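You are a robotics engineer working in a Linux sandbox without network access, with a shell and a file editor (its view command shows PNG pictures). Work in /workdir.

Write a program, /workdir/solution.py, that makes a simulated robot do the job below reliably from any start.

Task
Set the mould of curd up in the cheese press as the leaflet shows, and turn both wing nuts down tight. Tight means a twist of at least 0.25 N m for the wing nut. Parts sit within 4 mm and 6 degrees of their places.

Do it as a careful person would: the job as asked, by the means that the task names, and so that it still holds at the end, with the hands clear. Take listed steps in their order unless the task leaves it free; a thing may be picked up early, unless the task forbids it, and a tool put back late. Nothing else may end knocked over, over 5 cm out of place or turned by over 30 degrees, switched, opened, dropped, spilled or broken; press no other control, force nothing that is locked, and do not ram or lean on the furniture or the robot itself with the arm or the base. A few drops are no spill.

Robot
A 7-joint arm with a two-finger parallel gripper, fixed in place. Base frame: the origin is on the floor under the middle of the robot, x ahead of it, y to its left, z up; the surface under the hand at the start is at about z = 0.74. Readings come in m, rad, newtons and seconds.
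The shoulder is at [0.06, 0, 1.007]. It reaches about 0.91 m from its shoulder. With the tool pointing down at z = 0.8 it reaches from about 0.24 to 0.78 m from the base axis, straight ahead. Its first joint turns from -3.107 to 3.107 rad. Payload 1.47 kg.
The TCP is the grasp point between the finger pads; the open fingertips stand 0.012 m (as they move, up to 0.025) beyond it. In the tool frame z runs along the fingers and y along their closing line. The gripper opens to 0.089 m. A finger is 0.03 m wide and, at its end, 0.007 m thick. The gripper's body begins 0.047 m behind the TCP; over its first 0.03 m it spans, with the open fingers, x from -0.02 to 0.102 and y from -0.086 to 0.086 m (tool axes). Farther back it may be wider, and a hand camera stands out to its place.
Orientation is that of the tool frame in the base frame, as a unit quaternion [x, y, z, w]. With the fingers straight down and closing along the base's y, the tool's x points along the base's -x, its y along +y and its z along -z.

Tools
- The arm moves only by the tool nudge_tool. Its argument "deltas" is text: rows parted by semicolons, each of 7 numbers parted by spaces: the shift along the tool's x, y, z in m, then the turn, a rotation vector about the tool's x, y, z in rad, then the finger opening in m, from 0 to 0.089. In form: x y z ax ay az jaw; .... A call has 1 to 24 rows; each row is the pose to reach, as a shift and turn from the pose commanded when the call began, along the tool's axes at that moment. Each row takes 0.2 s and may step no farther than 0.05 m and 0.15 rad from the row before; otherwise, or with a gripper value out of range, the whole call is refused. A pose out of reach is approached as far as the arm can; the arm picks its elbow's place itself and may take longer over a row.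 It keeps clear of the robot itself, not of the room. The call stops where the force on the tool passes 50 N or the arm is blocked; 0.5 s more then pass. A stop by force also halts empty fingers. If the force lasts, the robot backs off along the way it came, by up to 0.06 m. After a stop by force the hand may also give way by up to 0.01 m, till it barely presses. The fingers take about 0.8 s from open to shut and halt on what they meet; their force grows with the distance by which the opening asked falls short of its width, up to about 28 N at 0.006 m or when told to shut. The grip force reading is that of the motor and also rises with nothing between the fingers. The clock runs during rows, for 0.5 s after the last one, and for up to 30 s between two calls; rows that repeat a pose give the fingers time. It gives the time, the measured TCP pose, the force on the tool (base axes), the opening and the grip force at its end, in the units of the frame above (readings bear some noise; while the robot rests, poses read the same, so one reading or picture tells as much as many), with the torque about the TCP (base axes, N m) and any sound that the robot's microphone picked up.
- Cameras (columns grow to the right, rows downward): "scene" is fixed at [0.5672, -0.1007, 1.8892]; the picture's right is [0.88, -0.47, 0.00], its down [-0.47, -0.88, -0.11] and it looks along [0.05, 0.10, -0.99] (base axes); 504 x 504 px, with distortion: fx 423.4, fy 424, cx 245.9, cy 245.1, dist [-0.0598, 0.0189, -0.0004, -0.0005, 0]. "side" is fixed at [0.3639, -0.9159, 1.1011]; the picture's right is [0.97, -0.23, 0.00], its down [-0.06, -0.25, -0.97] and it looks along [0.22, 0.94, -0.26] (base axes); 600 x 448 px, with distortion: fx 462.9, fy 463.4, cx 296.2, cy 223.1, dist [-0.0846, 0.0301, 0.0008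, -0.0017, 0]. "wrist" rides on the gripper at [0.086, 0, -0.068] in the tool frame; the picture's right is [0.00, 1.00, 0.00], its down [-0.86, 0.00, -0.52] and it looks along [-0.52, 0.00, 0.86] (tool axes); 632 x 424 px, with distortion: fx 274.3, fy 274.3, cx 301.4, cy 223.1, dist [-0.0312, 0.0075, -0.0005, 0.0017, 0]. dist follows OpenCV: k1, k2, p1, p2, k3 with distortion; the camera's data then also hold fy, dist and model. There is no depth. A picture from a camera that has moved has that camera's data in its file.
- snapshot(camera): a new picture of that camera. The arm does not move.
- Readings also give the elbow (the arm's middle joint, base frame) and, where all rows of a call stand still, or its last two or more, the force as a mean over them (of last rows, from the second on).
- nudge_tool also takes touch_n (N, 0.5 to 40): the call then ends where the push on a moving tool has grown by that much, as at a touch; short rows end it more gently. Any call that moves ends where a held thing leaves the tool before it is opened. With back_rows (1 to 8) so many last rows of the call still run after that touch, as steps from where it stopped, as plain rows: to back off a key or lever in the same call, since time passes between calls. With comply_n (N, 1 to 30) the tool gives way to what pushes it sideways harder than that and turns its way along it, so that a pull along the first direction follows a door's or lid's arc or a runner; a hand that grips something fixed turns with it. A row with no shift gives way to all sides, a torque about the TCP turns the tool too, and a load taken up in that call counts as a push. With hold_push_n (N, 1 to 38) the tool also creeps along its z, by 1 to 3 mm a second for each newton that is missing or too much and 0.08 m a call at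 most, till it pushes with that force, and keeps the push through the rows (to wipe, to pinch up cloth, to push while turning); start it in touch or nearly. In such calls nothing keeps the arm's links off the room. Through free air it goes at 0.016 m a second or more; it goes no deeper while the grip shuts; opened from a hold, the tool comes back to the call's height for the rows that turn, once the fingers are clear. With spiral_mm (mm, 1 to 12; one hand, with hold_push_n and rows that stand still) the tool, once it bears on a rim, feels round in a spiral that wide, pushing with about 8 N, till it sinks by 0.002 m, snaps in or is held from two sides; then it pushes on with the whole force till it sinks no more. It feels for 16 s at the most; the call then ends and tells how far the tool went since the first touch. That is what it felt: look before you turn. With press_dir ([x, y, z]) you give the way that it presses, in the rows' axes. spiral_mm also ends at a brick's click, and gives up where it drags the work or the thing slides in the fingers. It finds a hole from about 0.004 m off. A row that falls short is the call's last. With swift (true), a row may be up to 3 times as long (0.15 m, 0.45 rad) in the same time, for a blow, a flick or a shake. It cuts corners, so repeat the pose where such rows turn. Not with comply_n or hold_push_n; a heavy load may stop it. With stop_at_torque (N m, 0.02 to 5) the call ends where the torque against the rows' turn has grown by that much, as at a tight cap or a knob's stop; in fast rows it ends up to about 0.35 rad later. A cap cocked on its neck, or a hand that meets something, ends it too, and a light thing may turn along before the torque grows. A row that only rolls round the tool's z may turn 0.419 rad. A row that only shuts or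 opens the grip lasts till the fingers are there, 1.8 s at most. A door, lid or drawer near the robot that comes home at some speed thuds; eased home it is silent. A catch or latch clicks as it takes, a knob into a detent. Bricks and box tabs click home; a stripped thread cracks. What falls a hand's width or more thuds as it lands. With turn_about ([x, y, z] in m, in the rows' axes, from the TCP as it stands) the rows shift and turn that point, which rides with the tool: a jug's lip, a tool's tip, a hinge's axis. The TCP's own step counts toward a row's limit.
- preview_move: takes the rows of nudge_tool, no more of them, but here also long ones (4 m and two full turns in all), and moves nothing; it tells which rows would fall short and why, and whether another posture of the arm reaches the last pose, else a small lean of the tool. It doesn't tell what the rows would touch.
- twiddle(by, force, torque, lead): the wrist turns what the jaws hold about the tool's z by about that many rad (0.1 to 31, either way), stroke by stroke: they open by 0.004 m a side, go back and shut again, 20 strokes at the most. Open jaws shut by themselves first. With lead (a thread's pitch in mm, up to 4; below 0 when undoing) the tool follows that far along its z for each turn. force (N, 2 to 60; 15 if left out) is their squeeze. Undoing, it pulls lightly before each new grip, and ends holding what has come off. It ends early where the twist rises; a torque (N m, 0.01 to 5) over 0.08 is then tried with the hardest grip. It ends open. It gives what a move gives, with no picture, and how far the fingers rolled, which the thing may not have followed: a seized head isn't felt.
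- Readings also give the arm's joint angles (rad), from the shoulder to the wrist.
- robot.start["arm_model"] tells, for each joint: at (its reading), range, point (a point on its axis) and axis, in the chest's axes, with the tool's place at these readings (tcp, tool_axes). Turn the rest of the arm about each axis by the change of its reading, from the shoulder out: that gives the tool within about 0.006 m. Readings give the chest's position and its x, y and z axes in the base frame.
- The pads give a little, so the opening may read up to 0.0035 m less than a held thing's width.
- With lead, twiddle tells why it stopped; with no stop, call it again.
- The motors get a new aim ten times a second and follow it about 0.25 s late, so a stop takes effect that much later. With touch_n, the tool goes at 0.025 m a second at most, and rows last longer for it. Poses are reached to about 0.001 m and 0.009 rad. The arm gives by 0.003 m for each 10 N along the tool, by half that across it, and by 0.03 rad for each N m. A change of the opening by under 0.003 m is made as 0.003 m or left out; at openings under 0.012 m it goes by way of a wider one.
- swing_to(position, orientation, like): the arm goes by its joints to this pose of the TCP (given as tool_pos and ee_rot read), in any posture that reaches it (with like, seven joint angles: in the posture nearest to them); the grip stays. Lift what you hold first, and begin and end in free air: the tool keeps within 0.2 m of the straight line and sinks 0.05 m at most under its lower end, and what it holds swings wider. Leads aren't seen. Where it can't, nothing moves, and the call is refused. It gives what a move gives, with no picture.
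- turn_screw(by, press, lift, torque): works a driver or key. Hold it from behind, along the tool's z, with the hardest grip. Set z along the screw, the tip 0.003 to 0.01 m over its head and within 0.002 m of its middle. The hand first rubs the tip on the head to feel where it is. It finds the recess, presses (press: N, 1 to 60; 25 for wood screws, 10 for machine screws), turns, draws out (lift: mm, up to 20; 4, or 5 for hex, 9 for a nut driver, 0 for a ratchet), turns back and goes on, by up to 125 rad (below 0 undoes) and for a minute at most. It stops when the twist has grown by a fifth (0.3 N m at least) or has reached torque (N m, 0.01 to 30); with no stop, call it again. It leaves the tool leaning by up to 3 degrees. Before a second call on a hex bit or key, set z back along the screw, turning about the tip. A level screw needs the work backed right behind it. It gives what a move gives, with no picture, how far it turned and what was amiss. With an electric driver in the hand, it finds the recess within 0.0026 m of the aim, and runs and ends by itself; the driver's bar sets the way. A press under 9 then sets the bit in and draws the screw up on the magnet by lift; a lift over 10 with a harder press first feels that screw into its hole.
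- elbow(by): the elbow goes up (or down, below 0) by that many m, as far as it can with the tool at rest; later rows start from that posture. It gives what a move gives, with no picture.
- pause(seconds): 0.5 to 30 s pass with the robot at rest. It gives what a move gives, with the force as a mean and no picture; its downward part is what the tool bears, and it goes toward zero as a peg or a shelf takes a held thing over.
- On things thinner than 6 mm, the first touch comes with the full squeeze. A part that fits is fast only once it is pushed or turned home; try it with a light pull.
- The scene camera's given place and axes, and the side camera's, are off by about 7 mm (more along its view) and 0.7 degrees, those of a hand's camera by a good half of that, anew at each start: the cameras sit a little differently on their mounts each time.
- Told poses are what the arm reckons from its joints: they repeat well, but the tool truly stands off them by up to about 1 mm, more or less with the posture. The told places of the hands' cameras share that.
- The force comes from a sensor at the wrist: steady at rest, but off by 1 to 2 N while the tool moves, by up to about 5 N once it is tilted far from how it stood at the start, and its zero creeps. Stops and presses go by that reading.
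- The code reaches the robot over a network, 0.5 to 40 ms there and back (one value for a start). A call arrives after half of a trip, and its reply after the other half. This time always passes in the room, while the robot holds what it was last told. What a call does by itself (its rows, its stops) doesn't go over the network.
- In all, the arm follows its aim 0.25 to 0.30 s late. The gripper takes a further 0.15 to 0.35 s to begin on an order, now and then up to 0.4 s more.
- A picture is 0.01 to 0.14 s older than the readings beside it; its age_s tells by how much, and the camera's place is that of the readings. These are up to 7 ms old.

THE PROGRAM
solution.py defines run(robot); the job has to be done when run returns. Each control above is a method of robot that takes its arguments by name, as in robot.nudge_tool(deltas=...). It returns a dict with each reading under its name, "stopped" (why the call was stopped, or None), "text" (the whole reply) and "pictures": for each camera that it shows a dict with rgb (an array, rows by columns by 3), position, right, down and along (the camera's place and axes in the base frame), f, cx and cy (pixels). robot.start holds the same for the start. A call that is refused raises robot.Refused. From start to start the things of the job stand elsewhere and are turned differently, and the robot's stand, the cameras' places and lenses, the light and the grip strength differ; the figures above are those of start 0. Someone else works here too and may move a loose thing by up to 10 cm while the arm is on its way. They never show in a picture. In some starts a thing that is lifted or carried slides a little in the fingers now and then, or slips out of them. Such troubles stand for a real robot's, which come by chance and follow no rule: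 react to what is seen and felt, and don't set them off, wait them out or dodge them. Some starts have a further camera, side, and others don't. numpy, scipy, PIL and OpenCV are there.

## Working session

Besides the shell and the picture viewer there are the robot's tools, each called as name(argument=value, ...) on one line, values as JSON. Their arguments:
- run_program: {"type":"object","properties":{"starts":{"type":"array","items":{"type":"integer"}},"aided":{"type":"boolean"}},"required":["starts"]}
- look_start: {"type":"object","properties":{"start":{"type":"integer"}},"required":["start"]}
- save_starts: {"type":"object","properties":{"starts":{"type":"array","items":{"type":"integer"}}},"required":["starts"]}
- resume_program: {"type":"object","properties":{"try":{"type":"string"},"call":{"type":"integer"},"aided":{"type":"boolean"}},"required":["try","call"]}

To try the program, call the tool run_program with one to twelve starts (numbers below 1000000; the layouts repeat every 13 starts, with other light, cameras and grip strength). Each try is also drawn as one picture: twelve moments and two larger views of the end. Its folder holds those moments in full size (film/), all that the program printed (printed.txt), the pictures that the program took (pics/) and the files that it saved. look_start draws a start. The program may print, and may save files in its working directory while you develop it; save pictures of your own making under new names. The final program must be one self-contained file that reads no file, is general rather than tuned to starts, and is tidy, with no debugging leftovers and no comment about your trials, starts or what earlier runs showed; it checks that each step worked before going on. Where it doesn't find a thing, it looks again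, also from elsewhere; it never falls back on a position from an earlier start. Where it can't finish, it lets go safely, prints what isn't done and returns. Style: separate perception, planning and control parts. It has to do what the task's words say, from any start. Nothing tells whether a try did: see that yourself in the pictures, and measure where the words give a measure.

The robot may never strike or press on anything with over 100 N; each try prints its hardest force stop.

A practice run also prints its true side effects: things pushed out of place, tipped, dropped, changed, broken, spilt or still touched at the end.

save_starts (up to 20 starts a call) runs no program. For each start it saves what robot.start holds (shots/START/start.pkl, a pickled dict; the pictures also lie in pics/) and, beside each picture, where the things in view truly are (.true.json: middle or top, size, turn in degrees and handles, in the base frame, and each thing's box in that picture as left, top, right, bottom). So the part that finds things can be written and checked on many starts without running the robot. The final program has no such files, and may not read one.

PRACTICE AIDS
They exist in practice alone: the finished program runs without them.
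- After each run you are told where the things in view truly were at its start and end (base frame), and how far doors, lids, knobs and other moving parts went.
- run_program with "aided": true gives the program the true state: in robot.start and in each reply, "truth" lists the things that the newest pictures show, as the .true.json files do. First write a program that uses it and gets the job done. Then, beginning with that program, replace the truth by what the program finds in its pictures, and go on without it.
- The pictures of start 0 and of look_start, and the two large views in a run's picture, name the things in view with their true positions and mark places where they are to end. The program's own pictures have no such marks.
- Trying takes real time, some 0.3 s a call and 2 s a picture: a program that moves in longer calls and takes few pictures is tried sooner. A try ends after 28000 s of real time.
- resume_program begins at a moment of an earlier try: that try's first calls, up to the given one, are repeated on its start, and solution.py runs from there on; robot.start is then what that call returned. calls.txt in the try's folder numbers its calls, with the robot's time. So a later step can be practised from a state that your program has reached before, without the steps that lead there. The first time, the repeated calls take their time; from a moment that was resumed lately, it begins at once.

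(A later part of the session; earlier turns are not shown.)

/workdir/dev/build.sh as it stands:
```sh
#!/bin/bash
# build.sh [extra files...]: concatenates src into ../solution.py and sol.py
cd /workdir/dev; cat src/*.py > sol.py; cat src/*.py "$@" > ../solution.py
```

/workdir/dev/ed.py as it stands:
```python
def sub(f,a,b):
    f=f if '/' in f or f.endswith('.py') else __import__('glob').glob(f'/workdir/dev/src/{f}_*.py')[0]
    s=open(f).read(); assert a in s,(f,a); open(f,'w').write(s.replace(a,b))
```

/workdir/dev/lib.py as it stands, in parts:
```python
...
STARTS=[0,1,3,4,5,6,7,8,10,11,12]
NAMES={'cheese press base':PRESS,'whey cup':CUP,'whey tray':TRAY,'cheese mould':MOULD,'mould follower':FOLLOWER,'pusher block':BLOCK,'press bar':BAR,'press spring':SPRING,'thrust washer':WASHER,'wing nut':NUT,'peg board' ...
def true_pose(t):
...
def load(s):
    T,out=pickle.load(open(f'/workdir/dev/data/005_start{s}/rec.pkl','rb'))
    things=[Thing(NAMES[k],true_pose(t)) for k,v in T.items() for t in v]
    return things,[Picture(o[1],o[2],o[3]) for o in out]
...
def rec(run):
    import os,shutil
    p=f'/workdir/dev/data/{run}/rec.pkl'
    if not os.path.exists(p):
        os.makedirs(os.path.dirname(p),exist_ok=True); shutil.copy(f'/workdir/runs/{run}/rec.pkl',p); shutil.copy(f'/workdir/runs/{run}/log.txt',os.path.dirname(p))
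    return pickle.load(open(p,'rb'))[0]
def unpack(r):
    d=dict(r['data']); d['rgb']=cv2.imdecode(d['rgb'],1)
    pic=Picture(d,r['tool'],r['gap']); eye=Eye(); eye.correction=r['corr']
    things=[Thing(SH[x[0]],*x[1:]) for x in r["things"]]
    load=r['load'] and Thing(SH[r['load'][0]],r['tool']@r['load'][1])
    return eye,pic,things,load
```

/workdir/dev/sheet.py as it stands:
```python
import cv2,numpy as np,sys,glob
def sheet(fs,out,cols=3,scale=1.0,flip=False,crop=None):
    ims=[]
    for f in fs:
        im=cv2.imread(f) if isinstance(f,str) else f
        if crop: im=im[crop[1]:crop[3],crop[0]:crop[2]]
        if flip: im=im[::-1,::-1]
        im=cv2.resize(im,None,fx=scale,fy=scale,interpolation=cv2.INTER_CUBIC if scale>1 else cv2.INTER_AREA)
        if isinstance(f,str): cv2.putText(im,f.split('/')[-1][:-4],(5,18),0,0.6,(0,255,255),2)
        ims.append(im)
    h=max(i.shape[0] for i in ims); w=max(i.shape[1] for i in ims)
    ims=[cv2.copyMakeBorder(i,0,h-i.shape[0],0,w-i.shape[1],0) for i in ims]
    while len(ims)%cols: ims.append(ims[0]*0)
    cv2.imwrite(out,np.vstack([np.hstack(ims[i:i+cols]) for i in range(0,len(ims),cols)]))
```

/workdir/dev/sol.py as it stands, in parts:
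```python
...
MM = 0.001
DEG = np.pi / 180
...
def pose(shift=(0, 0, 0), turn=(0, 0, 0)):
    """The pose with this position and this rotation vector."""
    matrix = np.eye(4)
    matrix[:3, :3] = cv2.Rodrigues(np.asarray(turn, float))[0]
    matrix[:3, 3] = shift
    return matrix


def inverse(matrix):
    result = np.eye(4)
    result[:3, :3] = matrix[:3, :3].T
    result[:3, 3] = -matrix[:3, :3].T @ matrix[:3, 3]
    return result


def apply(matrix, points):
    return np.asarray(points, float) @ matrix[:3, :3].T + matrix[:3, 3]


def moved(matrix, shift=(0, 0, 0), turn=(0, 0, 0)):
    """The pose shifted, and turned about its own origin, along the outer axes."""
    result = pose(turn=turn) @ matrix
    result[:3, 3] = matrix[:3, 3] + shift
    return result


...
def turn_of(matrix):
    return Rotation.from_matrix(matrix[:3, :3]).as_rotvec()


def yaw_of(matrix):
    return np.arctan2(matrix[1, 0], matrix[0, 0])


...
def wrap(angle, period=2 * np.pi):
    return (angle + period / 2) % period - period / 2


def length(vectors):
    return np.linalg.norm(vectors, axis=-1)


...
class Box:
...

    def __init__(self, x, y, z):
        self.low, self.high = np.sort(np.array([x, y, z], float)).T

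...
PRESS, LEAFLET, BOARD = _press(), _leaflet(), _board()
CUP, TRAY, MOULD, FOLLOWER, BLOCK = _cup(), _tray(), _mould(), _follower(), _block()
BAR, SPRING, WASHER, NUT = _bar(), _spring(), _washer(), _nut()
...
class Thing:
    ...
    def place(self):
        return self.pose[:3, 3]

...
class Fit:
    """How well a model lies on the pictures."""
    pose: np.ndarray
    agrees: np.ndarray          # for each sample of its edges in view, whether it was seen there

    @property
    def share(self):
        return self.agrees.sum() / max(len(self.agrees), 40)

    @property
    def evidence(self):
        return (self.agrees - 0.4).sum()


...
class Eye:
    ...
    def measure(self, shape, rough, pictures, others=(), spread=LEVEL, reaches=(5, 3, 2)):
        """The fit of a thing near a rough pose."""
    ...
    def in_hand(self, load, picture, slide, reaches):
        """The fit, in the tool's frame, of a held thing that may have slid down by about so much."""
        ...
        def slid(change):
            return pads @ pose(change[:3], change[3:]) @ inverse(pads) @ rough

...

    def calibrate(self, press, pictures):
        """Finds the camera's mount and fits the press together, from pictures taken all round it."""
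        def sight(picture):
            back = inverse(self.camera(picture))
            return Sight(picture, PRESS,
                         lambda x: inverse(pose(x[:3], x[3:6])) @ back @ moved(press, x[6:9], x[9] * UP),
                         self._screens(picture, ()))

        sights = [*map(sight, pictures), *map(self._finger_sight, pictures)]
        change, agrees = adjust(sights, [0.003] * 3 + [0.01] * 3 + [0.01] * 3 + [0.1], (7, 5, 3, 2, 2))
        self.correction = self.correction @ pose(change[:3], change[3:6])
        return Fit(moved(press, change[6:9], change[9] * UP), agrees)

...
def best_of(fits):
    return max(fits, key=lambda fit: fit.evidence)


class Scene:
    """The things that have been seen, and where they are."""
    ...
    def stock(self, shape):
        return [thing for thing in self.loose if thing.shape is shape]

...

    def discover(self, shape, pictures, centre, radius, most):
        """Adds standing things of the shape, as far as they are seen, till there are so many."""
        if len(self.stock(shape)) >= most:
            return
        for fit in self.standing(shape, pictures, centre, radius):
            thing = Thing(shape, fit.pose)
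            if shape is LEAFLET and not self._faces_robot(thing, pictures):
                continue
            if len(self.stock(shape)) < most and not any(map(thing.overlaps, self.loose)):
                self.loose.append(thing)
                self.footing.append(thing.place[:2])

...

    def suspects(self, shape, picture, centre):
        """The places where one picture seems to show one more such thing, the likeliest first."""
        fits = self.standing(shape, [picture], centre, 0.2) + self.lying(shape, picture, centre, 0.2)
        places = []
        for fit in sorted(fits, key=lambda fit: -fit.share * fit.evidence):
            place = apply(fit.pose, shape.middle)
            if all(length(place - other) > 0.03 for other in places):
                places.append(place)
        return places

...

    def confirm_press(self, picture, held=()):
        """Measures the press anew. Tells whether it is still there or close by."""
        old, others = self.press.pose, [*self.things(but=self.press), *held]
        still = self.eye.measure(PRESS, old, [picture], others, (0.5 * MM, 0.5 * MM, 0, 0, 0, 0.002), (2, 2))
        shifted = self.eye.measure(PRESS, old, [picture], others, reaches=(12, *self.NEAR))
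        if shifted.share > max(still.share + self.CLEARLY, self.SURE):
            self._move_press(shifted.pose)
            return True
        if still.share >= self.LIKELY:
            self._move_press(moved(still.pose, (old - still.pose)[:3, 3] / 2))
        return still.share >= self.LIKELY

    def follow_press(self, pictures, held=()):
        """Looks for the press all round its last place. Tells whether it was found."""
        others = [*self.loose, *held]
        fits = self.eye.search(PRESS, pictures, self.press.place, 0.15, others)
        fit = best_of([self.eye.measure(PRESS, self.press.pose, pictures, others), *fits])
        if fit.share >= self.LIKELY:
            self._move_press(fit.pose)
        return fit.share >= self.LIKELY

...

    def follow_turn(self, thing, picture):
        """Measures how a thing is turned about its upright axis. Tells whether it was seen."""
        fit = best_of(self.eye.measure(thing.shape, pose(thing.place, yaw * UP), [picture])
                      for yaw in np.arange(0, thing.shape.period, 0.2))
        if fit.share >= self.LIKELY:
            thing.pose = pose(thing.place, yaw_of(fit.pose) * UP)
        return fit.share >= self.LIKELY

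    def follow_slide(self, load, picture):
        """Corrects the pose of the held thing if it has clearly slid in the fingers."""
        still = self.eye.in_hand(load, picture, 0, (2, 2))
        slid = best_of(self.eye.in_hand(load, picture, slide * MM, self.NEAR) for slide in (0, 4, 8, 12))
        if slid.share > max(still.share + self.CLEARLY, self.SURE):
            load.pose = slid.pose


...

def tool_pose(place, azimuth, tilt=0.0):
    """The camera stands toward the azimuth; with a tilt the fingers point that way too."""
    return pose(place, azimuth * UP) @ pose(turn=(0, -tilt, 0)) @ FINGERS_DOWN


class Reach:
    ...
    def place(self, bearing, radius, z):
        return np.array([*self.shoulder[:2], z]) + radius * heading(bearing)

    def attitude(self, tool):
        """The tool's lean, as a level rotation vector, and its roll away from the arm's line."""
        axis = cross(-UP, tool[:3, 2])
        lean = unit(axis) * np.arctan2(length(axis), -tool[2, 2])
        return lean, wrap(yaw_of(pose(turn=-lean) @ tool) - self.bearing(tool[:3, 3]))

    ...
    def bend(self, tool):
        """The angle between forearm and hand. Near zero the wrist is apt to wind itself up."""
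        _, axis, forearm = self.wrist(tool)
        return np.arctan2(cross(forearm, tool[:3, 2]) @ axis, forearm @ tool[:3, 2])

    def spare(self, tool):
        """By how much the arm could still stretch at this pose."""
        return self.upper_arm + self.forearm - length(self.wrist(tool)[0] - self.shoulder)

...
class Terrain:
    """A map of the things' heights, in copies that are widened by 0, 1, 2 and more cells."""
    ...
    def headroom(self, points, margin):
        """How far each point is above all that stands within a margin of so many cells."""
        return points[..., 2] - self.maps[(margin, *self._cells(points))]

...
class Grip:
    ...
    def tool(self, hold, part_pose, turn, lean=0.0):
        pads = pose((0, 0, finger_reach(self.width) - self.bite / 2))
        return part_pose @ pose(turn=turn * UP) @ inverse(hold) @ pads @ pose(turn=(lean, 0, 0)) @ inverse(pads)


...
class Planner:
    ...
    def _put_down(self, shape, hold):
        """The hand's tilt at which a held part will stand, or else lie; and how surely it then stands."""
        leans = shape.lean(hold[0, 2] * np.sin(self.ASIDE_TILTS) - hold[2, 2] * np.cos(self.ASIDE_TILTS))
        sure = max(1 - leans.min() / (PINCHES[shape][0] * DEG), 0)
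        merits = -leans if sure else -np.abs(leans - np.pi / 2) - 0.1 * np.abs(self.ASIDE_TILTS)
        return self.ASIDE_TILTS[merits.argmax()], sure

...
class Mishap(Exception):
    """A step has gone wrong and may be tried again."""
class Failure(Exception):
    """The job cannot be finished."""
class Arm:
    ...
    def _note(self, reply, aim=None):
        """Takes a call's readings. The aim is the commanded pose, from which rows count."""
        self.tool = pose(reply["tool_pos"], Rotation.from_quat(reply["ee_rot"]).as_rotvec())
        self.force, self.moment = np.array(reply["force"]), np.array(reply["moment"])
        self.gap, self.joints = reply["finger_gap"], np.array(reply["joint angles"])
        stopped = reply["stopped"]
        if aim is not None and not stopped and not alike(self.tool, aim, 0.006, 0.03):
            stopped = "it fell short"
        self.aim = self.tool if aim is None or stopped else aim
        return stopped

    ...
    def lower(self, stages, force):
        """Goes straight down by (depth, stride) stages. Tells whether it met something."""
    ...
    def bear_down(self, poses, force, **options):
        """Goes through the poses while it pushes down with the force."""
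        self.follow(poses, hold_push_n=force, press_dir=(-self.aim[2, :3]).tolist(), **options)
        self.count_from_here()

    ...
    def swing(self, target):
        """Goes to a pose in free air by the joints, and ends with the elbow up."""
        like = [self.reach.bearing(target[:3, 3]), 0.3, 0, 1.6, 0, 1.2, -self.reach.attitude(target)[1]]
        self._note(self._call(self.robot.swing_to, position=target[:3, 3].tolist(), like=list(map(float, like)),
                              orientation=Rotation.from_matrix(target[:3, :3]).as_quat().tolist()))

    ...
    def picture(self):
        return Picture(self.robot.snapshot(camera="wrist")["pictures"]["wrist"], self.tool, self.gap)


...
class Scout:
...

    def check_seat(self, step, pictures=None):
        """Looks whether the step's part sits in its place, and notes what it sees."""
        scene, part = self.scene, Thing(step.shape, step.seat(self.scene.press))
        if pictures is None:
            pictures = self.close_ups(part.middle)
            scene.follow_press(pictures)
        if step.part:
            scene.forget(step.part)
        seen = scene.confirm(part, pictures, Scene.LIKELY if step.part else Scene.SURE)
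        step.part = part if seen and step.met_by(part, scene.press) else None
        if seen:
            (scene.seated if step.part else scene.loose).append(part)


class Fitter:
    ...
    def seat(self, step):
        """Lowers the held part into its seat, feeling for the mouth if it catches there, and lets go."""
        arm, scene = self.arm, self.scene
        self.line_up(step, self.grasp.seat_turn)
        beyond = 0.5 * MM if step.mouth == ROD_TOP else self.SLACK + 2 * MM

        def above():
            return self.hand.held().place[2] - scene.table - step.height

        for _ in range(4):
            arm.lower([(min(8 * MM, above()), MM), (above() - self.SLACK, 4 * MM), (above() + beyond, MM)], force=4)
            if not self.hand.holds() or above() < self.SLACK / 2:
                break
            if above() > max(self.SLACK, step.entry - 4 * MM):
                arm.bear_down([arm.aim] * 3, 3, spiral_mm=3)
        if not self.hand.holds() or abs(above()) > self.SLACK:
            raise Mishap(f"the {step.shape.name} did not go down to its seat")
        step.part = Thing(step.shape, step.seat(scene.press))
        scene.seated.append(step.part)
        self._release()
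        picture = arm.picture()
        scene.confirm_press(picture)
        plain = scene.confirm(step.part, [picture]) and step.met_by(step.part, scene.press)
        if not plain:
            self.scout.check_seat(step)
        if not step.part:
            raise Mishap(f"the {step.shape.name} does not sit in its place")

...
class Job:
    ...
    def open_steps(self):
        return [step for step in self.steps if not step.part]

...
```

View /workdir/view/a.png

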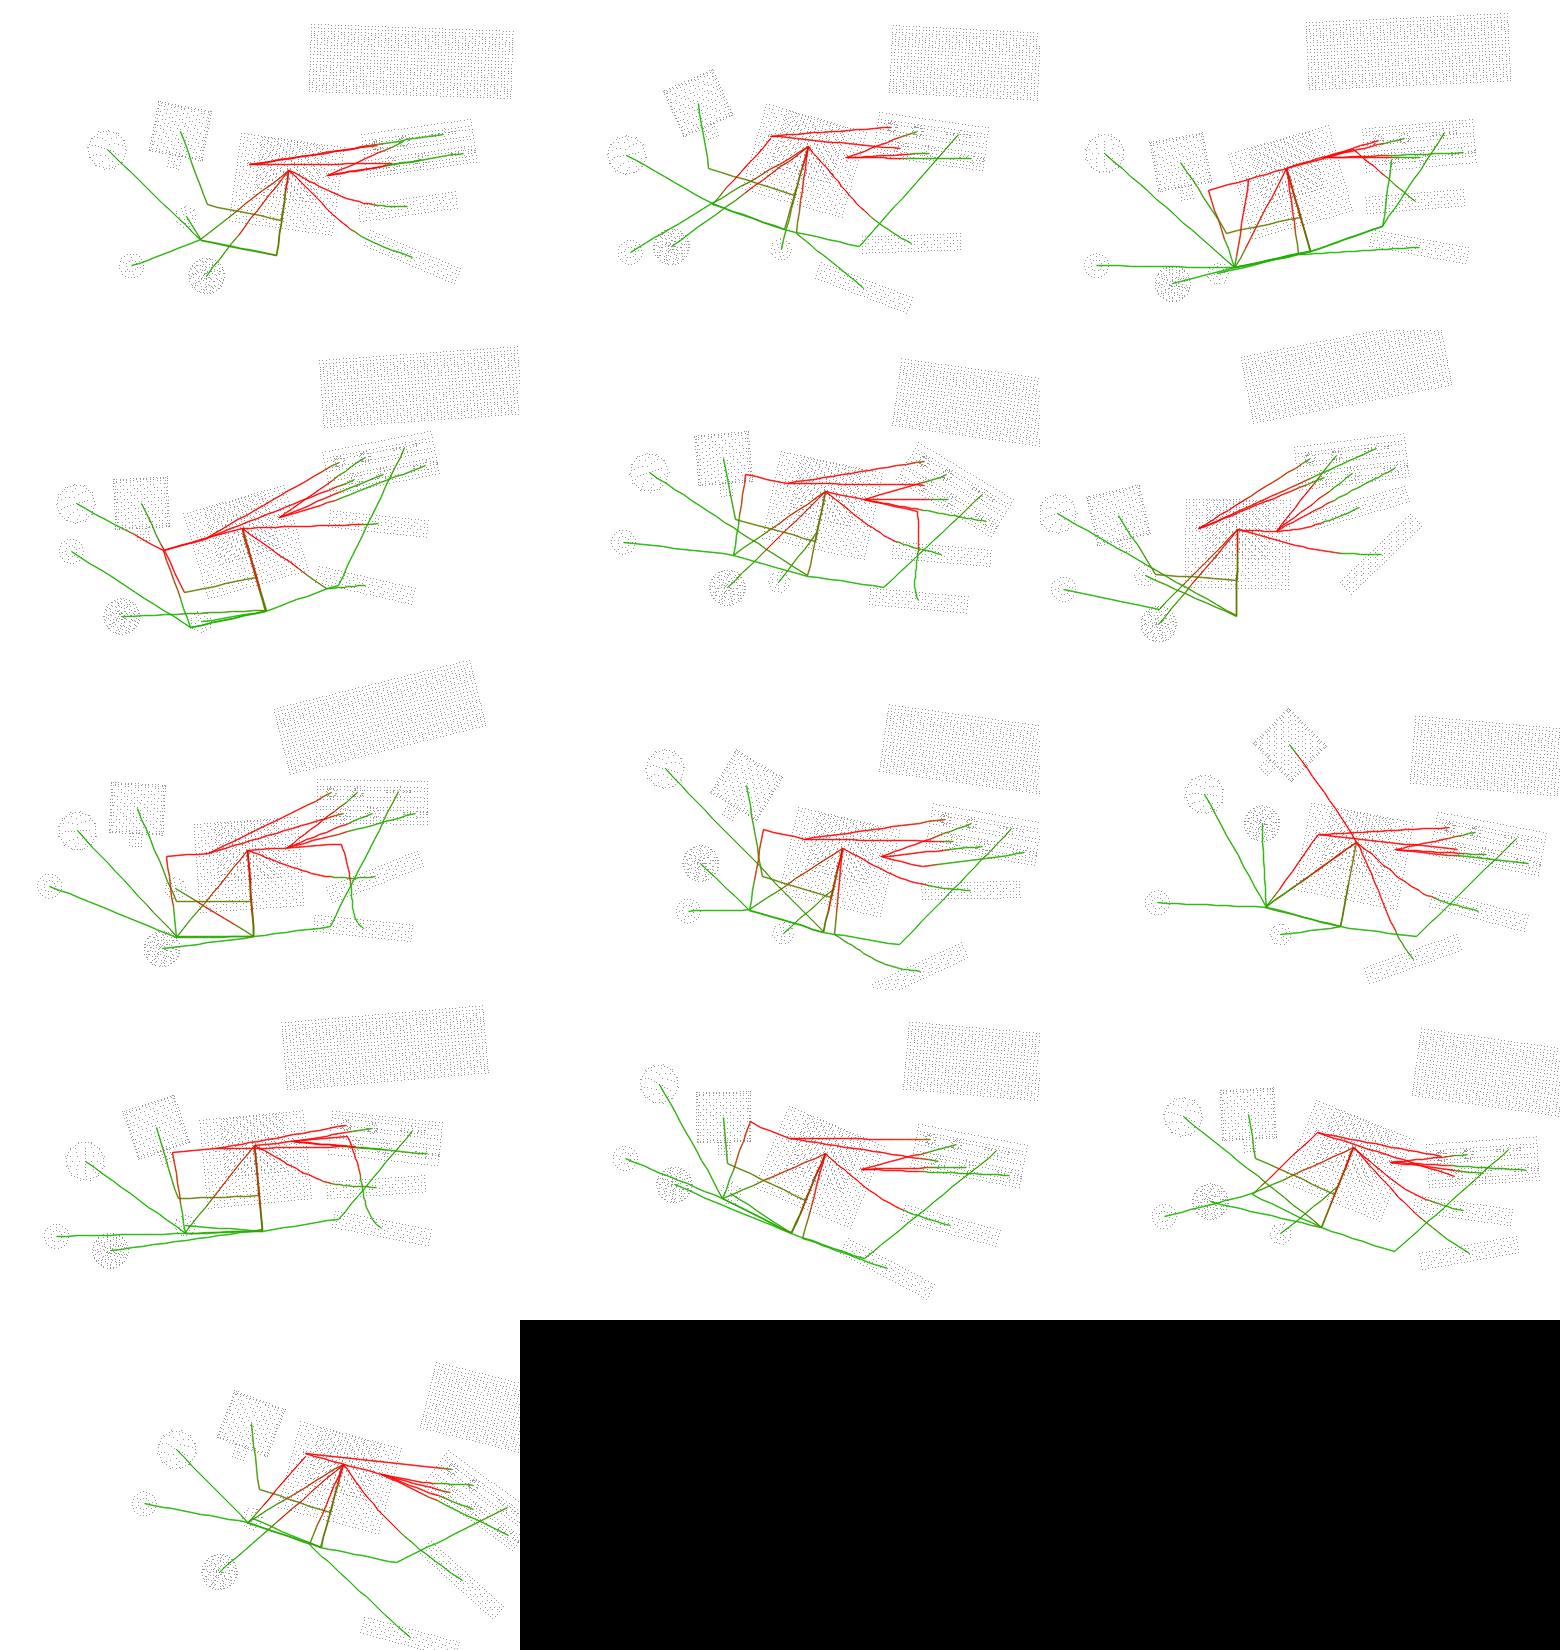

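```bash
cd /workdir/dev && python - <<'E'
from ed import sub
sub('41','''        """By how many cells each point is clear of the things at its sides."""
        return sum(self.headroom(points, margin) > 0.01 for margin in range(1, self.WIDEST + 1))''','''        """By how many cells, up to the narrow margin, each point is clear of the things at its sides."""
        return sum(self.headroom(points, margin) > 0.01 for margin in range(1, self.NARROW + 1))''')
sub('41',"CELL, SIZE, WIDEST = 0.004, 600, 5","CELL, SIZE = 0.004, 600\n    NARROW, WIDE = 3, 5")
sub('41',"self.WIDEST","self.WIDE")
sub('41',"else 0), 3, terrain.WIDEST)","else 0), Terrain.NARROW, Terrain.WIDE)")
sub('41',"< 0.02, 0.025, 0.05)","< 0.02, 0.006, 0.05)")
sub('41',"< 2.2 * length","< 3.5 * length")
E
cat > dbg.py <<'E'


# ---------------- debugging hooks (dev only) ----------------
import pickle as _pk, time as _tm, traceback as _tb, os as _os
np.set_printoptions(precision=1, suppress=True, linewidth=200)
_LOG=[]; _PICS=[]; _S={'n':0,'truth':None,'t0':_tm.time(),'w':None,'v':0,'shares':[]}
def _log(*a):
    with open('log.txt','a') as f: f.write(f"[{_S['n']}] "+' '.join(str(x) for x in a)+'\n')
def _p(M): return f"{M[:3,3]*1e3} r{turn_of(M)/DEG}"
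_TN={'cheese press base':'press','cheese mould':'mould','mould follower':'follower','press spring':'spring','thrust washer':'washer'}
def _terr(shape,P):
    T=[t for t in (_S['truth'] or []) if _TN.get(t['name'],t['name'])==shape.name and 'centre' in t]
    if not T: return ''
    c=apply(P,(shape.bounds.low+shape.bounds.high)/2)
    t=min(T,key=lambda t:length(c-t['centre']))
    return f" err{(c-t['centre'])*1e3}"+(f" yaw {wrap(yaw_of(P)-t['yaw']*DEG,shape.period)/DEG:.1f}" if shape.period and 'yaw' in t else '')+(f" TILT {t['tilt']}" if t.get('tilt') else '')
class _Robot:
    def __init__(s,r): s._r=r; s.start=r.start; s.Refused=r.Refused
    def __getattr__(s,name):
        def f(**k):
            _S['n']+=1
            if _S['n']>_S.get('limit',1300): raise TimeoutError
            try: o=getattr(s._r,name)(**k)
            except s._r.Refused as e: _log('REFUSED',name,e,str(k)[:200]); raise
            if name=='snapshot':
                _S['truth']=o.get('truth'); w=_S['w'].hand
                d=dict(o['pictures'][k['camera']]); d['rgb']=cv2.imencode('.jpg',d['rgb'],[cv2.IMWRITE_JPEG_QUALITY,98,cv2.IMWRITE_JPEG_SAMPLING_FACTOR,cv2.IMWRITE_JPEG_SAMPLING_FACTOR_444])[1]
                _PICS.append(dict(n=_S['n'],data=d,tool=w.arm.tool,gap=w.arm.gap,truth=o.get('truth'),corr=w.scene.eye.correction,camera=k['camera'],
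                    stack=[x.name for x in _tb.extract_stack()[-9:-2] if x.name!='f'],step=_S.get('step'),table=w.scene.table,seated=len(w.scene.seated),
                    things=[(t.shape.name,t.pose.copy(),t.fallen) for t in w.scene.things()],load=w.load and (w.load.shape.name,w.load.pose.copy())))
                _log('pic',len(_PICS)-1,('LOAD'+_terr(w.load.shape,w.held().pose)) if w.load else '')
            else:
                d=k.get('deltas','').split(';'); kk=' '.join(f'{a[:5]}={b:.2g}' for a,b in k.items() if a not in('deltas','position','orientation','like','press_dir'))
                snd=[l for l in o['text'].split('\n') if 'sound' in l.lower() or 'heard' in l.lower()]
                _log('   ',name[:5],len(d),kk,'->',np.array(o['tool_pos'])*1e3,'F',np.array(o['force']),'M',np.array(o['moment'])*100,'gap',round(o['finger_gap']*1e3,1),'t',round(o['clock']),
                     'J',np.array(o['joint angles']),('STOP '+o['stopped'][:60]) if o['stopped'] else '',*snd)
                if 'spiral_mm' in k or _S['v']: _log('      TEXT',o['text'][:_S['v'] or 200].replace('\n',' | '))
            return o
        return f
def _wrap(cls,name,after=None,before=None):
    if not hasattr(cls,name): return
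    g=getattr(cls,name)
    def f(self,*a,**k):
        b=before(self,*a,**k) if before else None
        t=_tm.process_time(); r=g(self,*a,**k)
        if after:
            try: after(self,r,b,_tm.process_time()-t,*a,**k)
            except Exception as e: _log('hook',name,repr(e))
        return r
    setattr(cls,name,f)
def _sh(n): return ' '.join(f'{x:.2f}' for x in _S['shares'][-n:])
def _share(s,r,b,t,*a,**k): _S['shares']=_S['shares'][-20:]+[r.share]
_wrap(Job,'__init__',before=lambda s,r:_S.update(w=s))
_wrap(Eye,'measure',after=_share); _wrap(Eye,'in_hand',after=_share)
_wrap(Eye,'calibrate',after=lambda s,r,b,t,*a:_log('calibrate',_p(s.correction),round(r.share,2),_terr(PRESS,r.pose)))
_wrap(Scene,'follow_slide',before=lambda s,l,p:l.pose.copy(),after=lambda s,r,b,t,l,p:_log('SLID' if (l.pose!=b).any() else 'in_hand',l.shape.name,(l.pose-b)[:3,3]*1e3,turn_of(l.pose@inverse(b))/DEG,_sh(5),_terr(l.shape,p.tool@l.pose)))
_wrap(Scene,'follow_turn',before=lambda s,l,p:l.pose.copy(),after=lambda s,r,b,t,l,p:_log('turn',r,round(wrap(yaw_of(l.pose)-yaw_of(b),np.pi)/DEG),round(max(_S['shares'][-16:]),2),_terr(l.shape,l.pose)))
_wrap(Scene,'discover',after=lambda s,r,b,t,shape,*a,**k:_log('discover',shape.name,[f'{x.place*1e3}{_terr(shape,x.pose)}' for x in s.stock(shape)],f'{t:.1f}s'))
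_wrap(Scene,'confirm',before=lambda s,th,*a,**k:th.pose.copy(),after=lambda s,r,b,t,th,*a,**k:(len(a)<2 or not r) and _log('confirm' if r else 'UNSEEN',th.shape.name,_sh(2),'d',(th.pose-b)[:3,3]*1e3,_terr(th.shape,th.pose)))
for _n in('confirm_press','follow_press'): _wrap(Scene,_n,before=lambda s,*a:s.press.pose.copy(),after=lambda s,r,b,t,*a,n=_n:_log(n if r else n.upper(),_sh(2),'d',(s.press.pose-b)[:3,3]*1e3,f'{wrap(yaw_of(s.press.pose)-yaw_of(b))/DEG:.2f}',_terr(PRESS,s.press.pose)))
_wrap(Scene,'refresh',before=lambda s,*a,**k:{t:t.place.copy() for t in s.loose},after=lambda s,r,b,t,*a,**k:[_log('MOVED',x.shape.name,(x.place-b[x])*1e3,_terr(x.shape,x.pose)) for x in s.loose if x in b and length(x.place-b[x])>0.006])
_wrap(Scene,'suspects',after=lambda s,r,b,t,shape,*a:_log('SUSPECTS',[(x*1e3).round() for x in r[:3]],'true',[(x['centre'],x.get('tilt')) for x in _S['truth'] or [] if _TN.get(x['name'],x['name'])==shape.name],f'{t:.0f}s'))
_wrap(Scene,'examine',after=lambda s,r,b,t,shape,*a:_log('EXAMINE pic',len(_PICS)-1,r and f'fallen {r.fallen} lean {r.lean/DEG:.0f} {r.middle*1e3}'+_terr(shape,r.pose),_sh(3),f'{t:.0f}s'))
def _att(s,tool): return f"tilt {np.arcsin(tool[2,0])/DEG:.0f} roll {s.reach.attitude(tool)[1]:.1f} bend {s.reach.bend(tool):.1f} spare {s.reach.spare(tool)*1e3:.0f}"
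_wrap(Planner,'grasp',after=lambda s,r,b,t,th,*a:_log('grasp',th.shape.name,r and _att(s,r.tool),f'{t:.1f}s'))
_wrap(Planner,'pinch',after=lambda s,r,b,t,th,*a:_log('PINCH',th.shape.name,r and (_att(s,r.tool),r.width,np.round(s._put_down(th.shape,r.hold),2).tolist(),apply(r.hold,th.shape.middle)*1e3),f'{t:.1f}s'))
_wrap(Planner,'aside',after=lambda s,r,b,t,l,*a:_log('ASIDE',r is not None and (_att(s,r),r[:3,3]*1e3,round(Thing(l.shape,r@l.pose).lean/DEG)),f'{t:.1f}s'))
_wrap(Pilot,'path',after=lambda s,r,b,t,st,en,gap,load=None:_log('path',r and (len(r),round(max(x[2,3] for x in r),3)),f'{t:.1f}s'))
_wrap(Tightener,'_stroke',after=lambda s,r,b,t,st,*a:_log('stroke',st.at[0],'twist',r and round(r,2),'z',round((st.part.place[2]+0.0135)*1e3,1),s.felt*1e3))
_wrap(Scout,'find',before=lambda s,shape:_log('FIND',shape.name,s.scene.last_seen.get(shape,np.zeros(3))*1e3))
_wrap(Scout,'check_seat',after=lambda s,r,b,t,st,*a:_log('CHECK_SEAT',st.shape.name,bool(st.part)))
_wrap(Hand,'unwind',after=lambda s,r,b,t,*a:r and _log('UNWOUND',s.arm.joints))
def _state(j):
    w=j.hand
    return dict(n=_S['n'],corr=w.scene.eye.correction,table=w.scene.table,press=w.scene.press.pose,loose=[(t.shape.name,t.pose,t.fallen) for t in w.scene.loose],
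                parts=[x.part and x.part.pose for x in j.steps],opening=w.arm.opening,footing=list(w.scene.footing),last={k.name:v for k,v in w.scene.last_seen.items()})
_STATES=[]
def _begin(s,*a):
    j=_S['w']; _S['step']=(j.open_steps() or j.steps[-1:])[0].shape.name
    _log('=====',_S['step'] if s is j else 'tighten',round(_tm.time()-_S['t0'])); _STATES.append(_state(j))
_wrap(Job,'advance',before=_begin); _wrap(Tightener,'tighten',before=_begin)
_wrap(Fitter,'seat',after=lambda s,r,b,t,st:_log('seated',st.shape.name,_p(inverse(s.scene.press.pose)@st.part.pose)))
_SH={s.name:s for s in (PRESS,LEAFLET,BOARD,CUP,TRAY,MOULD,FOLLOWER,BLOCK,BAR,SPRING,WASHER,NUT)}
def _restore(robot,path,n):
    st=_pk.loads(path)
    j=Job(robot); w=j.hand; w.scene.eye.correction=st['corr']; w.scene.table=st['table']; w.scene.press=Thing(PRESS,st['press']); w.arm.opening=st['opening']
    w.scene.loose=[Thing(_SH[a],*b) for a,*b in st['loose']]; w.scene.footing=st['footing']; _S['n']=n; w.scene.last_seen={_SH[k]:v for k,v in st['last'].items()}
    for x,p in zip(j.steps,st['parts']):
        if p is not None: x.part=Thing(x.shape,p); w.scene.seated.append(x.part)
    return j
_mi=Mishap.__init__
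Mishap.__init__=lambda s,*a:(_log('MISHAP',*a),_mi(s,*a))[1]
Failure.__init__=lambda s,*a:(_log('FAILURE',*a),_mi(s,*a))[1]
_run=run
def run(robot):
    try: _run(_Robot(robot))
    except Exception as e: _log(_tb.format_exc()); print('EXC',repr(e))
    finally:
        _log('cpu',round(_tm.process_time()),'real',round(_tm.time()-_S['t0'])); _pk.dump((_PICS,_STATES),open('rec.pkl','wb'))
E
./build.sh dbg.py; python e7.py mould 0 3 5 8 | grep -v '^start\|cup'
cat > g1.py <<'E'
# confirm_press / follow_slide on recorded line-up pictures
from lib import *
import glob
D={}
for run in sorted(glob.glob(f'/workdir/dev/data/{sys.argv[1]}_*')):
    for i,r in enumerate(rec(run.split('/')[-1])):
        if 'line_up' not in r['stack']: continue
        eye,pic,things,held=unpack(r); sc=Scene(eye,r['table']); sc.press=things[0]; sc.loose=things[1:]
        L=Thing(held.shape,r['load'][1]); o=[*things[1:],held]
        a=eye.measure(PRESS,sc.press.pose,[pic],o,(0.5*MM,0.5*MM,0,0,0,0.002),(2,2)); b=eye.measure(PRESS,sc.press.pose,[pic],o,reaches=(12,*sc.NEAR))
        s0=eye.in_hand(L,pic,0,(2,2)); s1=best_of(eye.in_hand(L,pic,k*MM,sc.NEAR) for k in(0,4,8,12))
        L2=Thing(L.shape,moved(L.pose,0.006*pic.tool[2,:3])); sc.follow_slide(L2,pic)
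        T=[t for t in r['truth'] or [] if NAMES.get(t['name']) is L.shape]
        e=min([apply(held.pose,(L.shape.bounds.low+L.shape.bounds.high)/2)-t['centre'] for t in T],key=length,default=np.zeros(3))
        if length(e)>0.003 or s1.share>s0.share+0.1: print(run[-7:],i,L.shape.name,e*1e3,f'{s0.share:.2f} {s1.share:.2f}',pic.tool[:3,:3]@(s1.pose-L.pose)[:3,3]*1e3)
        D.setdefault(L.shape.name,[]).append((a.share,b.share-a.share,s0.share,length((L2.pose-L.pose)[:3,3])<0.002))
for k,v in D.items(): v=np.array(v); print(k,len(v),'press min',np.sort(v[:,0])[:3],'gain',v[:,1].max().round(2),'held',np.sort(v[:,2])[:3],'slide found',v[:,3].mean().round(2))
E
python g1.py 012
```

```text
  mould  t38 roll  0.7 -0.2 bend  0.5  0.2 sp  81 rm 1.0 0.8 0.3s | 0.50 z0.25 rm 1.00 0.5s | 0.63 z0.15 rm 0.98 0.9s
  mould  t30 roll -0.4  0.1 bend  0.4  0.1 sp  90 rm 1.0 0.6 0.4s | 0.57 z0.29 rm 1.00 0.6s | 0.79 z0.15 rm 0.85 0.9s
  mould  t30 roll  0.1 -0.4 bend  0.5  0.2 sp  36 rm 1.0 0.6 0.3s | 0.53 z0.18 rm 1.00 0.6s | 0.65 z0.15 rm 0.89 1.0s
  mould  t30 roll -0.5 -0.1 bend  0.4  0.1 sp 105 rm 1.0 0.6 0.4s | 0.49 z0.17 rm 1.00 0.6s | 0.64 z0.15 rm 0.89 0.9s
_start0 10 whey cup [ 1.27  0.11 -0.29] 0.50 0.66 [-1.7   0.14 -0.72]
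_start0 15 whey tray [ 0.55  0.08 -0.62] 0.55 0.86 [-0.55  0.32 -2.24]
_start0 29 follower [0.55 0.59 5.82] 0.12 0.67 [ 0.03 -0.2  -5.68]
_start1 10 whey cup [0.26 0.01 0.7 ] 0.61 0.71 [-0.64  0.23 -0.54]
_start1 15 whey tray [ 0.32 -0.13  0.43] 0.56 0.81 [0.99 0.2  0.57]
_start1 24 mould [ 0.72 -0.71 -0.09] 0.62 0.83 [-0.55 -0.15  0.26]
start10 14 whey cup [ 1.24 -2.3   0.78] 0.61 0.77 [-0.85  0.45 -0.04]
start10 19 whey tray [ 0.68 -2.59  0.53] 0.65 0.90 [-0.63  0.66 -1.37]
start10 58 press bar [-0.27 -0.63  1.15] 0.53 0.68 [-0.2   0.42 -0.46]
start11 10 whey cup [-0.54  0.37 -1.43] 0.61 0.72 [-0.99  0.33 -0.23]
start11 15 whey tray [ 0.42 -0.   -0.94] 0.54 0.90 [-0.38  0.33 -1.34]
start11 35 press bar [0.61 0.44 0.56] 0.28 0.70 [-0.3   0.17 -1.34]
start11 40 spring [ 1.44  1.36 -1.3 ] 0.41 0.52 [-0.39  0.08 -4.08]
start12 15 whey tray [-0.03 -0.57 -0.26] 0.54 0.81 [ 0.15  0.24 -1.05]
start12 62 spring [ 0.32 -0.4  -2.09] 0.48 0.58 [-0.01 -0.07 -4.02]
_start2 15 whey tray [ 0.28  0.85 -0.81] 0.71 0.88 [-0.81  0.29 -2.35]
_start3 15 whey tray [ 0.28  0.15 -0.65] 0.62 0.85 [-0.88  0.56 -2.44]
_start3 25 follower [-0.34 -0.63  0.42] 0.42 0.58 [0.6  0.28 0.23]
_start3 35 press bar [-0.39 -0.39  0.15] 0.59 0.70 [-0.23  0.48 -0.38]
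_start3 45 spring [ 0.32 -0.14 -0.67] 0.52 0.64 [-0.75  0.07 -7.68]
_start6 21 mould [ 0.5   0.33 -0.29] 0.66 0.94 [-0.2  -0.39  0.38]
_start6 36 press bar [-0.03 -0.57  0.06] 0.55 0.71 [-0.29  0.5  -0.08]
_start6 41 spring [ 0.74  1.17 -0.91] 0.46 0.59 [-0.01 -0.08 -4.13]
_start6 46 spring [ 1.13 -0.63 -0.59] 0.39 0.51 [ -1.03  -0.09 -11.68]
_start7 23 mould [ 0.38 -0.66  0.8 ] 0.64 0.85 [-0.6  -0.18  0.61]
_start8 10 whey cup [ 0.61  0.15 -0.48] 0.61 0.74 [-0.9   0.23 -0.06]
_start8 15 whey tray [-0.24 -0.41 -0.25] 0.66 0.96 [-0.54  0.5  -2.38]
_start8 40 spring [ 0.32 -0.53  0.11] 0.47 0.62 [-0.56 -0.08 -7.43]
_start8 45 spring [ 0.87 -0.6   0.1 ] 0.39 0.54 [ -0.97   0.07 -11.91]
_start8 65 wing nut [ 0.28 -0.59 -1.29] 0.56 0.67 [-0.22  0.31 -0.44]
whey cup 11 press min [0.36 0.39 0.41] gain 0.06 held [0.5  0.57 0.58] slide found 1.0
whey tray 11 press min [0.58 0.58 0.58] gain 0.19 held [0.54 0.54 0.55] slide found 0.55
mould 11 press min [0.33 0.62 0.78] gain 0.07 held [0.62 0.64 0.66] slide found 1.0
follower 8 press min [0.53 0.54 0.57] gain 0.09 held [0.12 0.42 0.6 ] slide found 0.88
pusher block 12 press min [0.62 0.72 0.75] gain 0.09 held [0.63 0.64 0.64] slide found 1.0
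press bar 16 press min [0.66 0.78 0.84] gain 0.26 held [0.28 0.53 0.55] slide found 1.0
spring 13 press min [0.62 0.66 0.68] gain 0.03 held [0.39 0.39 0.41] slide found 0.0
washer 12 press min [0.49 0.5  0.51] gain 0.13 held [0.54 0.56 0.59] slide found 1.0
wing nut 10 press min [0.61 0.64 0.65] gain 0.05 held [0.35 0.35 0.56] slide found 0.7
```

```bash
cd /workdir/dev && python - <<'E'
from ed import sub
sub('36',"if slid.share > max(still.share + self.CLEARLY, self.SURE):","if slid.share > max(1.8 * still.share, self.LIKELY + 0.1):")
sub('36','''        return still.share >= self.LIKELY

    def follow_press''','''        return still.share >= 0.8 * self.LIKELY

    def follow_press''')
E
./build.sh dbg.py; cat > ev.sh <<'E'
#!/bin/bash
# ev.sh prefix [width]: the notable events of a batch
for d in /workdir/runs/$1*; do echo "## $(basename $d) $(grep -c '\] seated' $d/log.txt) seated; $(tail -1 $d/log.txt)"; grep -E "${3:-MISHAP|FAILURE|EXAMINE|PINCH|ASIDE|CHECK_SEAT|SLID|_PRESS|Error|hook|REFUSED}" $d/log.txt | sed 's/the arm was stopped on its way//; s/  */ /g; s/stopped in row//; s/array//g' | cut -c1-${2:-130} | head -${4:-14}; done
E
chmod +x ev.sh
```

```text
(no output)
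```

run_program(starts=[0,4,9,11], aided=true)

```text
start 0: the program ran to its end; ended at 999 s after 525 calls; force stops 0; side effects: none; picture: runs/014_start0/film.png
truly, at the start (base frame, m): cheese press base middle [0.616, 0.015, 0.864], turned -98.0 degrees; whey cup middle [0.548, 0.225, 0.757], turned -103.0 degrees; whey tray middle [0.714, 0.239, 0.749], turned -101.0 degrees; cheese mould middle [0.688, 0.389, 0.776], turned -111.0 degrees; mould follower middle [0.425, 0.182, 0.758], turned -125.0 degrees; pusher block middle [0.446, 0.338, 0.764], turned -102.0 degrees; press bar middle [0.464, -0.247, 0.748], turned -113.0 degrees; press spring middle [0.697, -0.174, 0.768], turned -82.0 degrees; thrust washer middle [0.659, -0.205, 0.752], turned -82.0 degrees; press bar middle [0.569, -0.237, 0.748], turned -82.0 degrees; press spring middle [0.705, -0.229, 0.768], turned -82.0 degrees; thrust washer middle [0.667, -0.265, 0.752], turned -82.0 degrees; wing nut middle [0.721, -0.312, 0.761], turned -82.0 degrees; wing nut middle [0.681, -0.353, 0.761], turned -82.0 degrees; peg board middle [0.691, -0.261, 0.752], turned -82.0 degrees
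truly, at the end (base frame, m): cheese press base middle [0.616, 0.015, 0.864], turned -98.0 degrees; whey cup middle [0.559, 0.024, 0.772], turned -141.0 degrees; whey tray middle [0.634, 0.014, 0.801], turned -99.0 degrees; cheese mould middle [0.647, 0.011, 0.832], turned -180.0 degrees; mould follower middle [0.647, 0.012, 0.856], turned -147.0 degrees; pusher block middle [0.647, 0.012, 0.873], turned -91.0 degrees; press bar middle [0.647, 0.012, 0.961], turned 82.0 degrees; press spring middle [0.657, 0.093, 0.934], turned -73.0 degrees; thrust washer middle [0.658, 0.092, 0.973], turned -65.0 degrees; press bar middle [0.646, 0.012, 0.905], turned 82.0 degrees; press spring middle [0.634, -0.069, 0.933], turned -76.0 degrees; thrust washer middle [0.634, -0.071, 0.973], turned -67.0 degrees; wing nut middle [0.657, 0.092, 0.991], turned 91.0 degrees; wing nut middle [0.633, -0.07, 0.991], turned -21.0 degrees
Trying again: the arm was stopped on its way (stopped in row 4: the held thing left the tool; the commanded pose is now the measured one).
The press is set up and both wing nuts are tight.

start 4: the program ran to its end; ended at 1224 s after 679 calls; force stops 0; side effects: none; picture: runs/014_start4/film.png
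truly, at the start (base frame, m): cheese press base middle [0.634, -0.018, 0.864], turned -102.0 degrees; whey cup middle [0.475, 0.073, 0.757], turned -128.0 degrees; whey tray middle [0.719, 0.187, 0.749], turned -85.0 degrees; cheese mould middle [0.703, 0.343, 0.776], turned -71.0 degrees; mould follower middle [0.463, 0.18, 0.758], turned -96.0 degrees; pusher block middle [0.558, 0.397, 0.764], turned -91.0 degrees; press bar middle [0.436, -0.218, 0.748], turned -95.0 degrees; press spring middle [0.726, -0.23, 0.768], turned -121.0 degrees; thrust washer middle [0.677, -0.23, 0.752], turned -121.0 degrees; press bar middle [0.533, -0.266, 0.748], turned -95.0 degrees; press spring middle [0.698, -0.277, 0.768], turned -121.0 degrees; thrust washer middle [0.646, -0.281, 0.752], turned -121.0 degrees; wing nut middle [0.658, -0.352, 0.761], turned -121.0 degrees; wing nut middle [0.601, -0.359, 0.761], turned -121.0 degrees
truly, at the end (base frame, m): cheese press base middle [0.631, -0.015, 0.864], turned -104.0 degrees; whey cup middle [0.575, 0.0, 0.772], turned -157.0 degrees; whey tray middle [0.648, -0.019, 0.801], turned -104.0 degrees; cheese mould middle [0.662, -0.022, 0.832], turned -85.0 degrees; mould follower middle [0.662, -0.023, 0.856], turned -125.0 degrees; pusher block middle [0.662, -0.023, 0.873], turned -90.0 degrees; press bar middle [0.66, -0.023, 0.961], turned 76.0 degrees; press spring middle [0.68, 0.056, 0.933], turned -104.0 degrees; thrust washer middle [0.679, 0.057, 0.973], turned -106.0 degrees; press bar middle [0.661, -0.023, 0.905], turned 76.0 degrees; press spring middle [0.64, -0.102, 0.934], turned -105.0 degrees; thrust washer middle [0.64, -0.101, 0.973], turned -106.0 degrees; wing nut middle [0.68, 0.058, 0.99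], turned 152.0 degrees; wing nut middle [0.641, -0.102, 0.991], turned 78.0 degrees
Trying again: the arm was stopped on its way (stopped in row 6: the held thing left the tool; the commanded pose is now the measured one).
Trying again: the press bar did not go down to its seat.
The press is set up and both wing nuts are tight.

start 9: the program ran to its end; ended at 1608 s after 836 calls; force stops 0; side effects: none; picture: runs/014_start9/film.png
truly, at the start (base frame, m): cheese press base middle [0.646, 0.08, 0.864], turned -85.0 degrees; whey cup middle [0.509, 0.227, 0.757], turned -77.0 degrees; whey tray middle [0.702, 0.282, 0.749], turned -72.0 degrees; cheese mould middle [0.643, 0.434, 0.776], turned -102.0 degrees; mould follower middle [0.456, 0.382, 0.758], turned -115.0 degrees; pusher block middle [0.487, 0.494, 0.764], turned -49.0 degrees; press bar middle [0.503, -0.183, 0.748], turned -101.0 degrees; press spring middle [0.718, -0.108, 0.768], turned -96.0 degrees; thrust washer middle [0.674, -0.129, 0.752], turned -96.0 degrees; press bar middle [0.589, -0.171, 0.748], turned -86.0 degrees; press spring middle [0.712, -0.163, 0.768], turned -96.0 degrees; thrust washer middle [0.667, -0.188, 0.752], turned -96.0 degrees; wing nut middle [0.707, -0.248, 0.761], turned -96.0 degrees; wing nut middle [0.658, -0.278, 0.761], turned -96.0 degrees
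truly, at the end (base frame, m): cheese press base middle [0.633, 0.094, 0.864], turned -94.0 degrees; whey cup middle [0.576, 0.099, 0.772], turned -111.0 degrees; whey tray middle [0.65, 0.093, 0.801], turned -94.0 degrees; cheese mould middle [0.664, 0.092, 0.832], turned -122.0 degrees; mould follower middle [0.664, 0.091, 0.856], turned -165.0 degrees; pusher block middle [0.664, 0.091, 0.874], turned -39.0 degrees; press bar middle [0.663, 0.093, 0.961], turned 86.0 degrees; press spring middle [0.67, 0.173, 0.933], turned -86.0 degrees; thrust washer middle [0.668, 0.174, 0.973], turned -69.0 degrees; press bar middle [0.664, 0.092, 0.905], turned 85.0 degrees; press spring middle [0.657, 0.011, 0.934], turned -84.0 degrees; thrust washer middle [0.656, 0.01, 0.973], turned -86.0 degrees; wing nut middle [0.669, 0.173, 0.99], turned -25.0 degrees; wing nut middle [0.657, 0.01, 0.991], turned 85.0 degrees
Trying again: the fingers did not close on the wing nut's hub.
Trying again: the arm was stopped on its way (stopped in row 6: the force on the tool changed by as much as was asked; the commanded pose now lies on the row's line, as far along as the tool got).
Trying again: the arm was stopped on its way (it fell short).
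Trying again: the arm was stopped on its way (it fell short).
Trying again: the arm was stopped on its way (it fell short).
Trying again: the arm was stopped on its way (it fell short).
Trying again: the arm was stopped on its way (it fell short).
Trying again: the arm was stopped on its way (it fell short).
Trying again: the arm was stopped on its way (it fell short).
Trying again: the arm was stopped on its way (it fell short).
Trying again: the arm was stopped on its way (it fell short).
Trying again: the arm was stopped on its way (it fell short).
Trying again: the arm was stopped on its way (it fell short).
Trying again: the arm was stopped on its way (it fell short).
Trying again: the arm was stopped on its way (it fell short).
Trying again: the arm was stopped on its way (it fell short).
Trying again: the arm was stopped on its way (it fell short).
Trying again: the arm was stopped on its way (it fell short).
Trying again: the arm was stopped on its way (it fell short).
Trying again: the arm was stopped on its way (it fell short).
Trying again: the arm was stopped on its way (it fell short).
Trying again: the arm was stopped on its way (it fell short).
Trying again: the arm was stopped on its way (it fell short).
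Trying again: the arm was stopped on its way (it fell short).
Trying again: the arm was stopped on its way (it fell short).
Trying again: the arm was stopped on its way (it fell short).
Trying again: the arm was stopped on its way (it fell short).
Trying again: the arm was stopped on its way (it fell short).
Trying again: the arm was stopped on its way (it fell short).
Trying again: the arm was stopped on its way (it fell short).
Not done, since too much went wrong: wing nuts not tight.

start 11: the program ran to its end; ended at 1229 s after 688 calls; force stops 0; side effects: none; picture: runs/014_start11/film.png
truly, at the start (base frame, m): cheese press base middle [0.644, -0.03, 0.864], turned -112.0 degrees; whey cup middle [0.492, 0.111, 0.757], turned -73.0 degrees; whey tray middle [0.728, 0.178, 0.749], turned -87.0 degrees; cheese mould middle [0.736, 0.314, 0.776], turned -111.0 degrees; mould follower middle [0.559, 0.257, 0.758], turned -96.0 degrees; pusher block middle [0.528, 0.354, 0.764], turned -103.0 degrees; press bar middle [0.452, -0.282, 0.748], turned -80.0 degrees; press spring middle [0.653, -0.224, 0.768], turned -86.0 degrees; thrust washer middle [0.612, -0.252, 0.752], turned -86.0 degrees; press bar middle [0.54, -0.269, 0.748], turned -98.0 degrees; press spring middle [0.657, -0.279, 0.768], turned -86.0 degrees; thrust washer middle [0.617, -0.312, 0.752], turned -86.0 degrees; wing nut middle [0.667, -0.363, 0.761], turned -86.0 degrees; wing nut middle [0.625, -0.401, 0.761], turned -86.0 degrees
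truly, at the end (base frame, m): cheese press base middle [0.643, -0.03, 0.864], turned -113.0 degrees; whey cup middle [0.59, -0.008, 0.772], turned -111.0 degrees; whey tray middle [0.659, -0.037, 0.801], turned -112.0 degrees; cheese mould middle [0.671, -0.042, 0.832], turned -178.0 degrees; mould follower middle [0.671, -0.041, 0.856], turned -134.0 degrees; pusher block middle [0.671, -0.041, 0.873], turned -104.0 degrees; press bar middle [0.67, -0.041, 0.961], turned 67.0 degrees; press spring middle [0.702, 0.035, 0.933], turned -73.0 degrees; thrust washer middle [0.703, 0.035, 0.973], turned -37.0 degrees; press bar middle [0.671, -0.041, 0.905], turned 68.0 degrees; press spring middle [0.638, -0.117, 0.934], turned -81.0 degrees; thrust washer middle [0.639, -0.117, 0.973], turned -63.0 degrees; wing nut middle [0.703, 0.034, 0.99], turned -25.0 degrees; wing nut middle [0.64, -0.117, 0.991], turned 77.0 degrees
Trying again: the arm was stopped on its way (stopped in row 7: the held thing left the tool; the commanded pose is now the measured one).
Trying again: the pusher block was not between the fingers.
Trying again: the arm was stopped on its way (stopped in row 5: the held thing left the tool; the commanded pose is now the measured one).
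Trying again: the arm was stopped on its way (stopped in row 19: the held thing left the tool; the commanded pose is now the measured one).
Trying again: the wing nut did not come up.
The press is set up and both wing nuts are tight.
```

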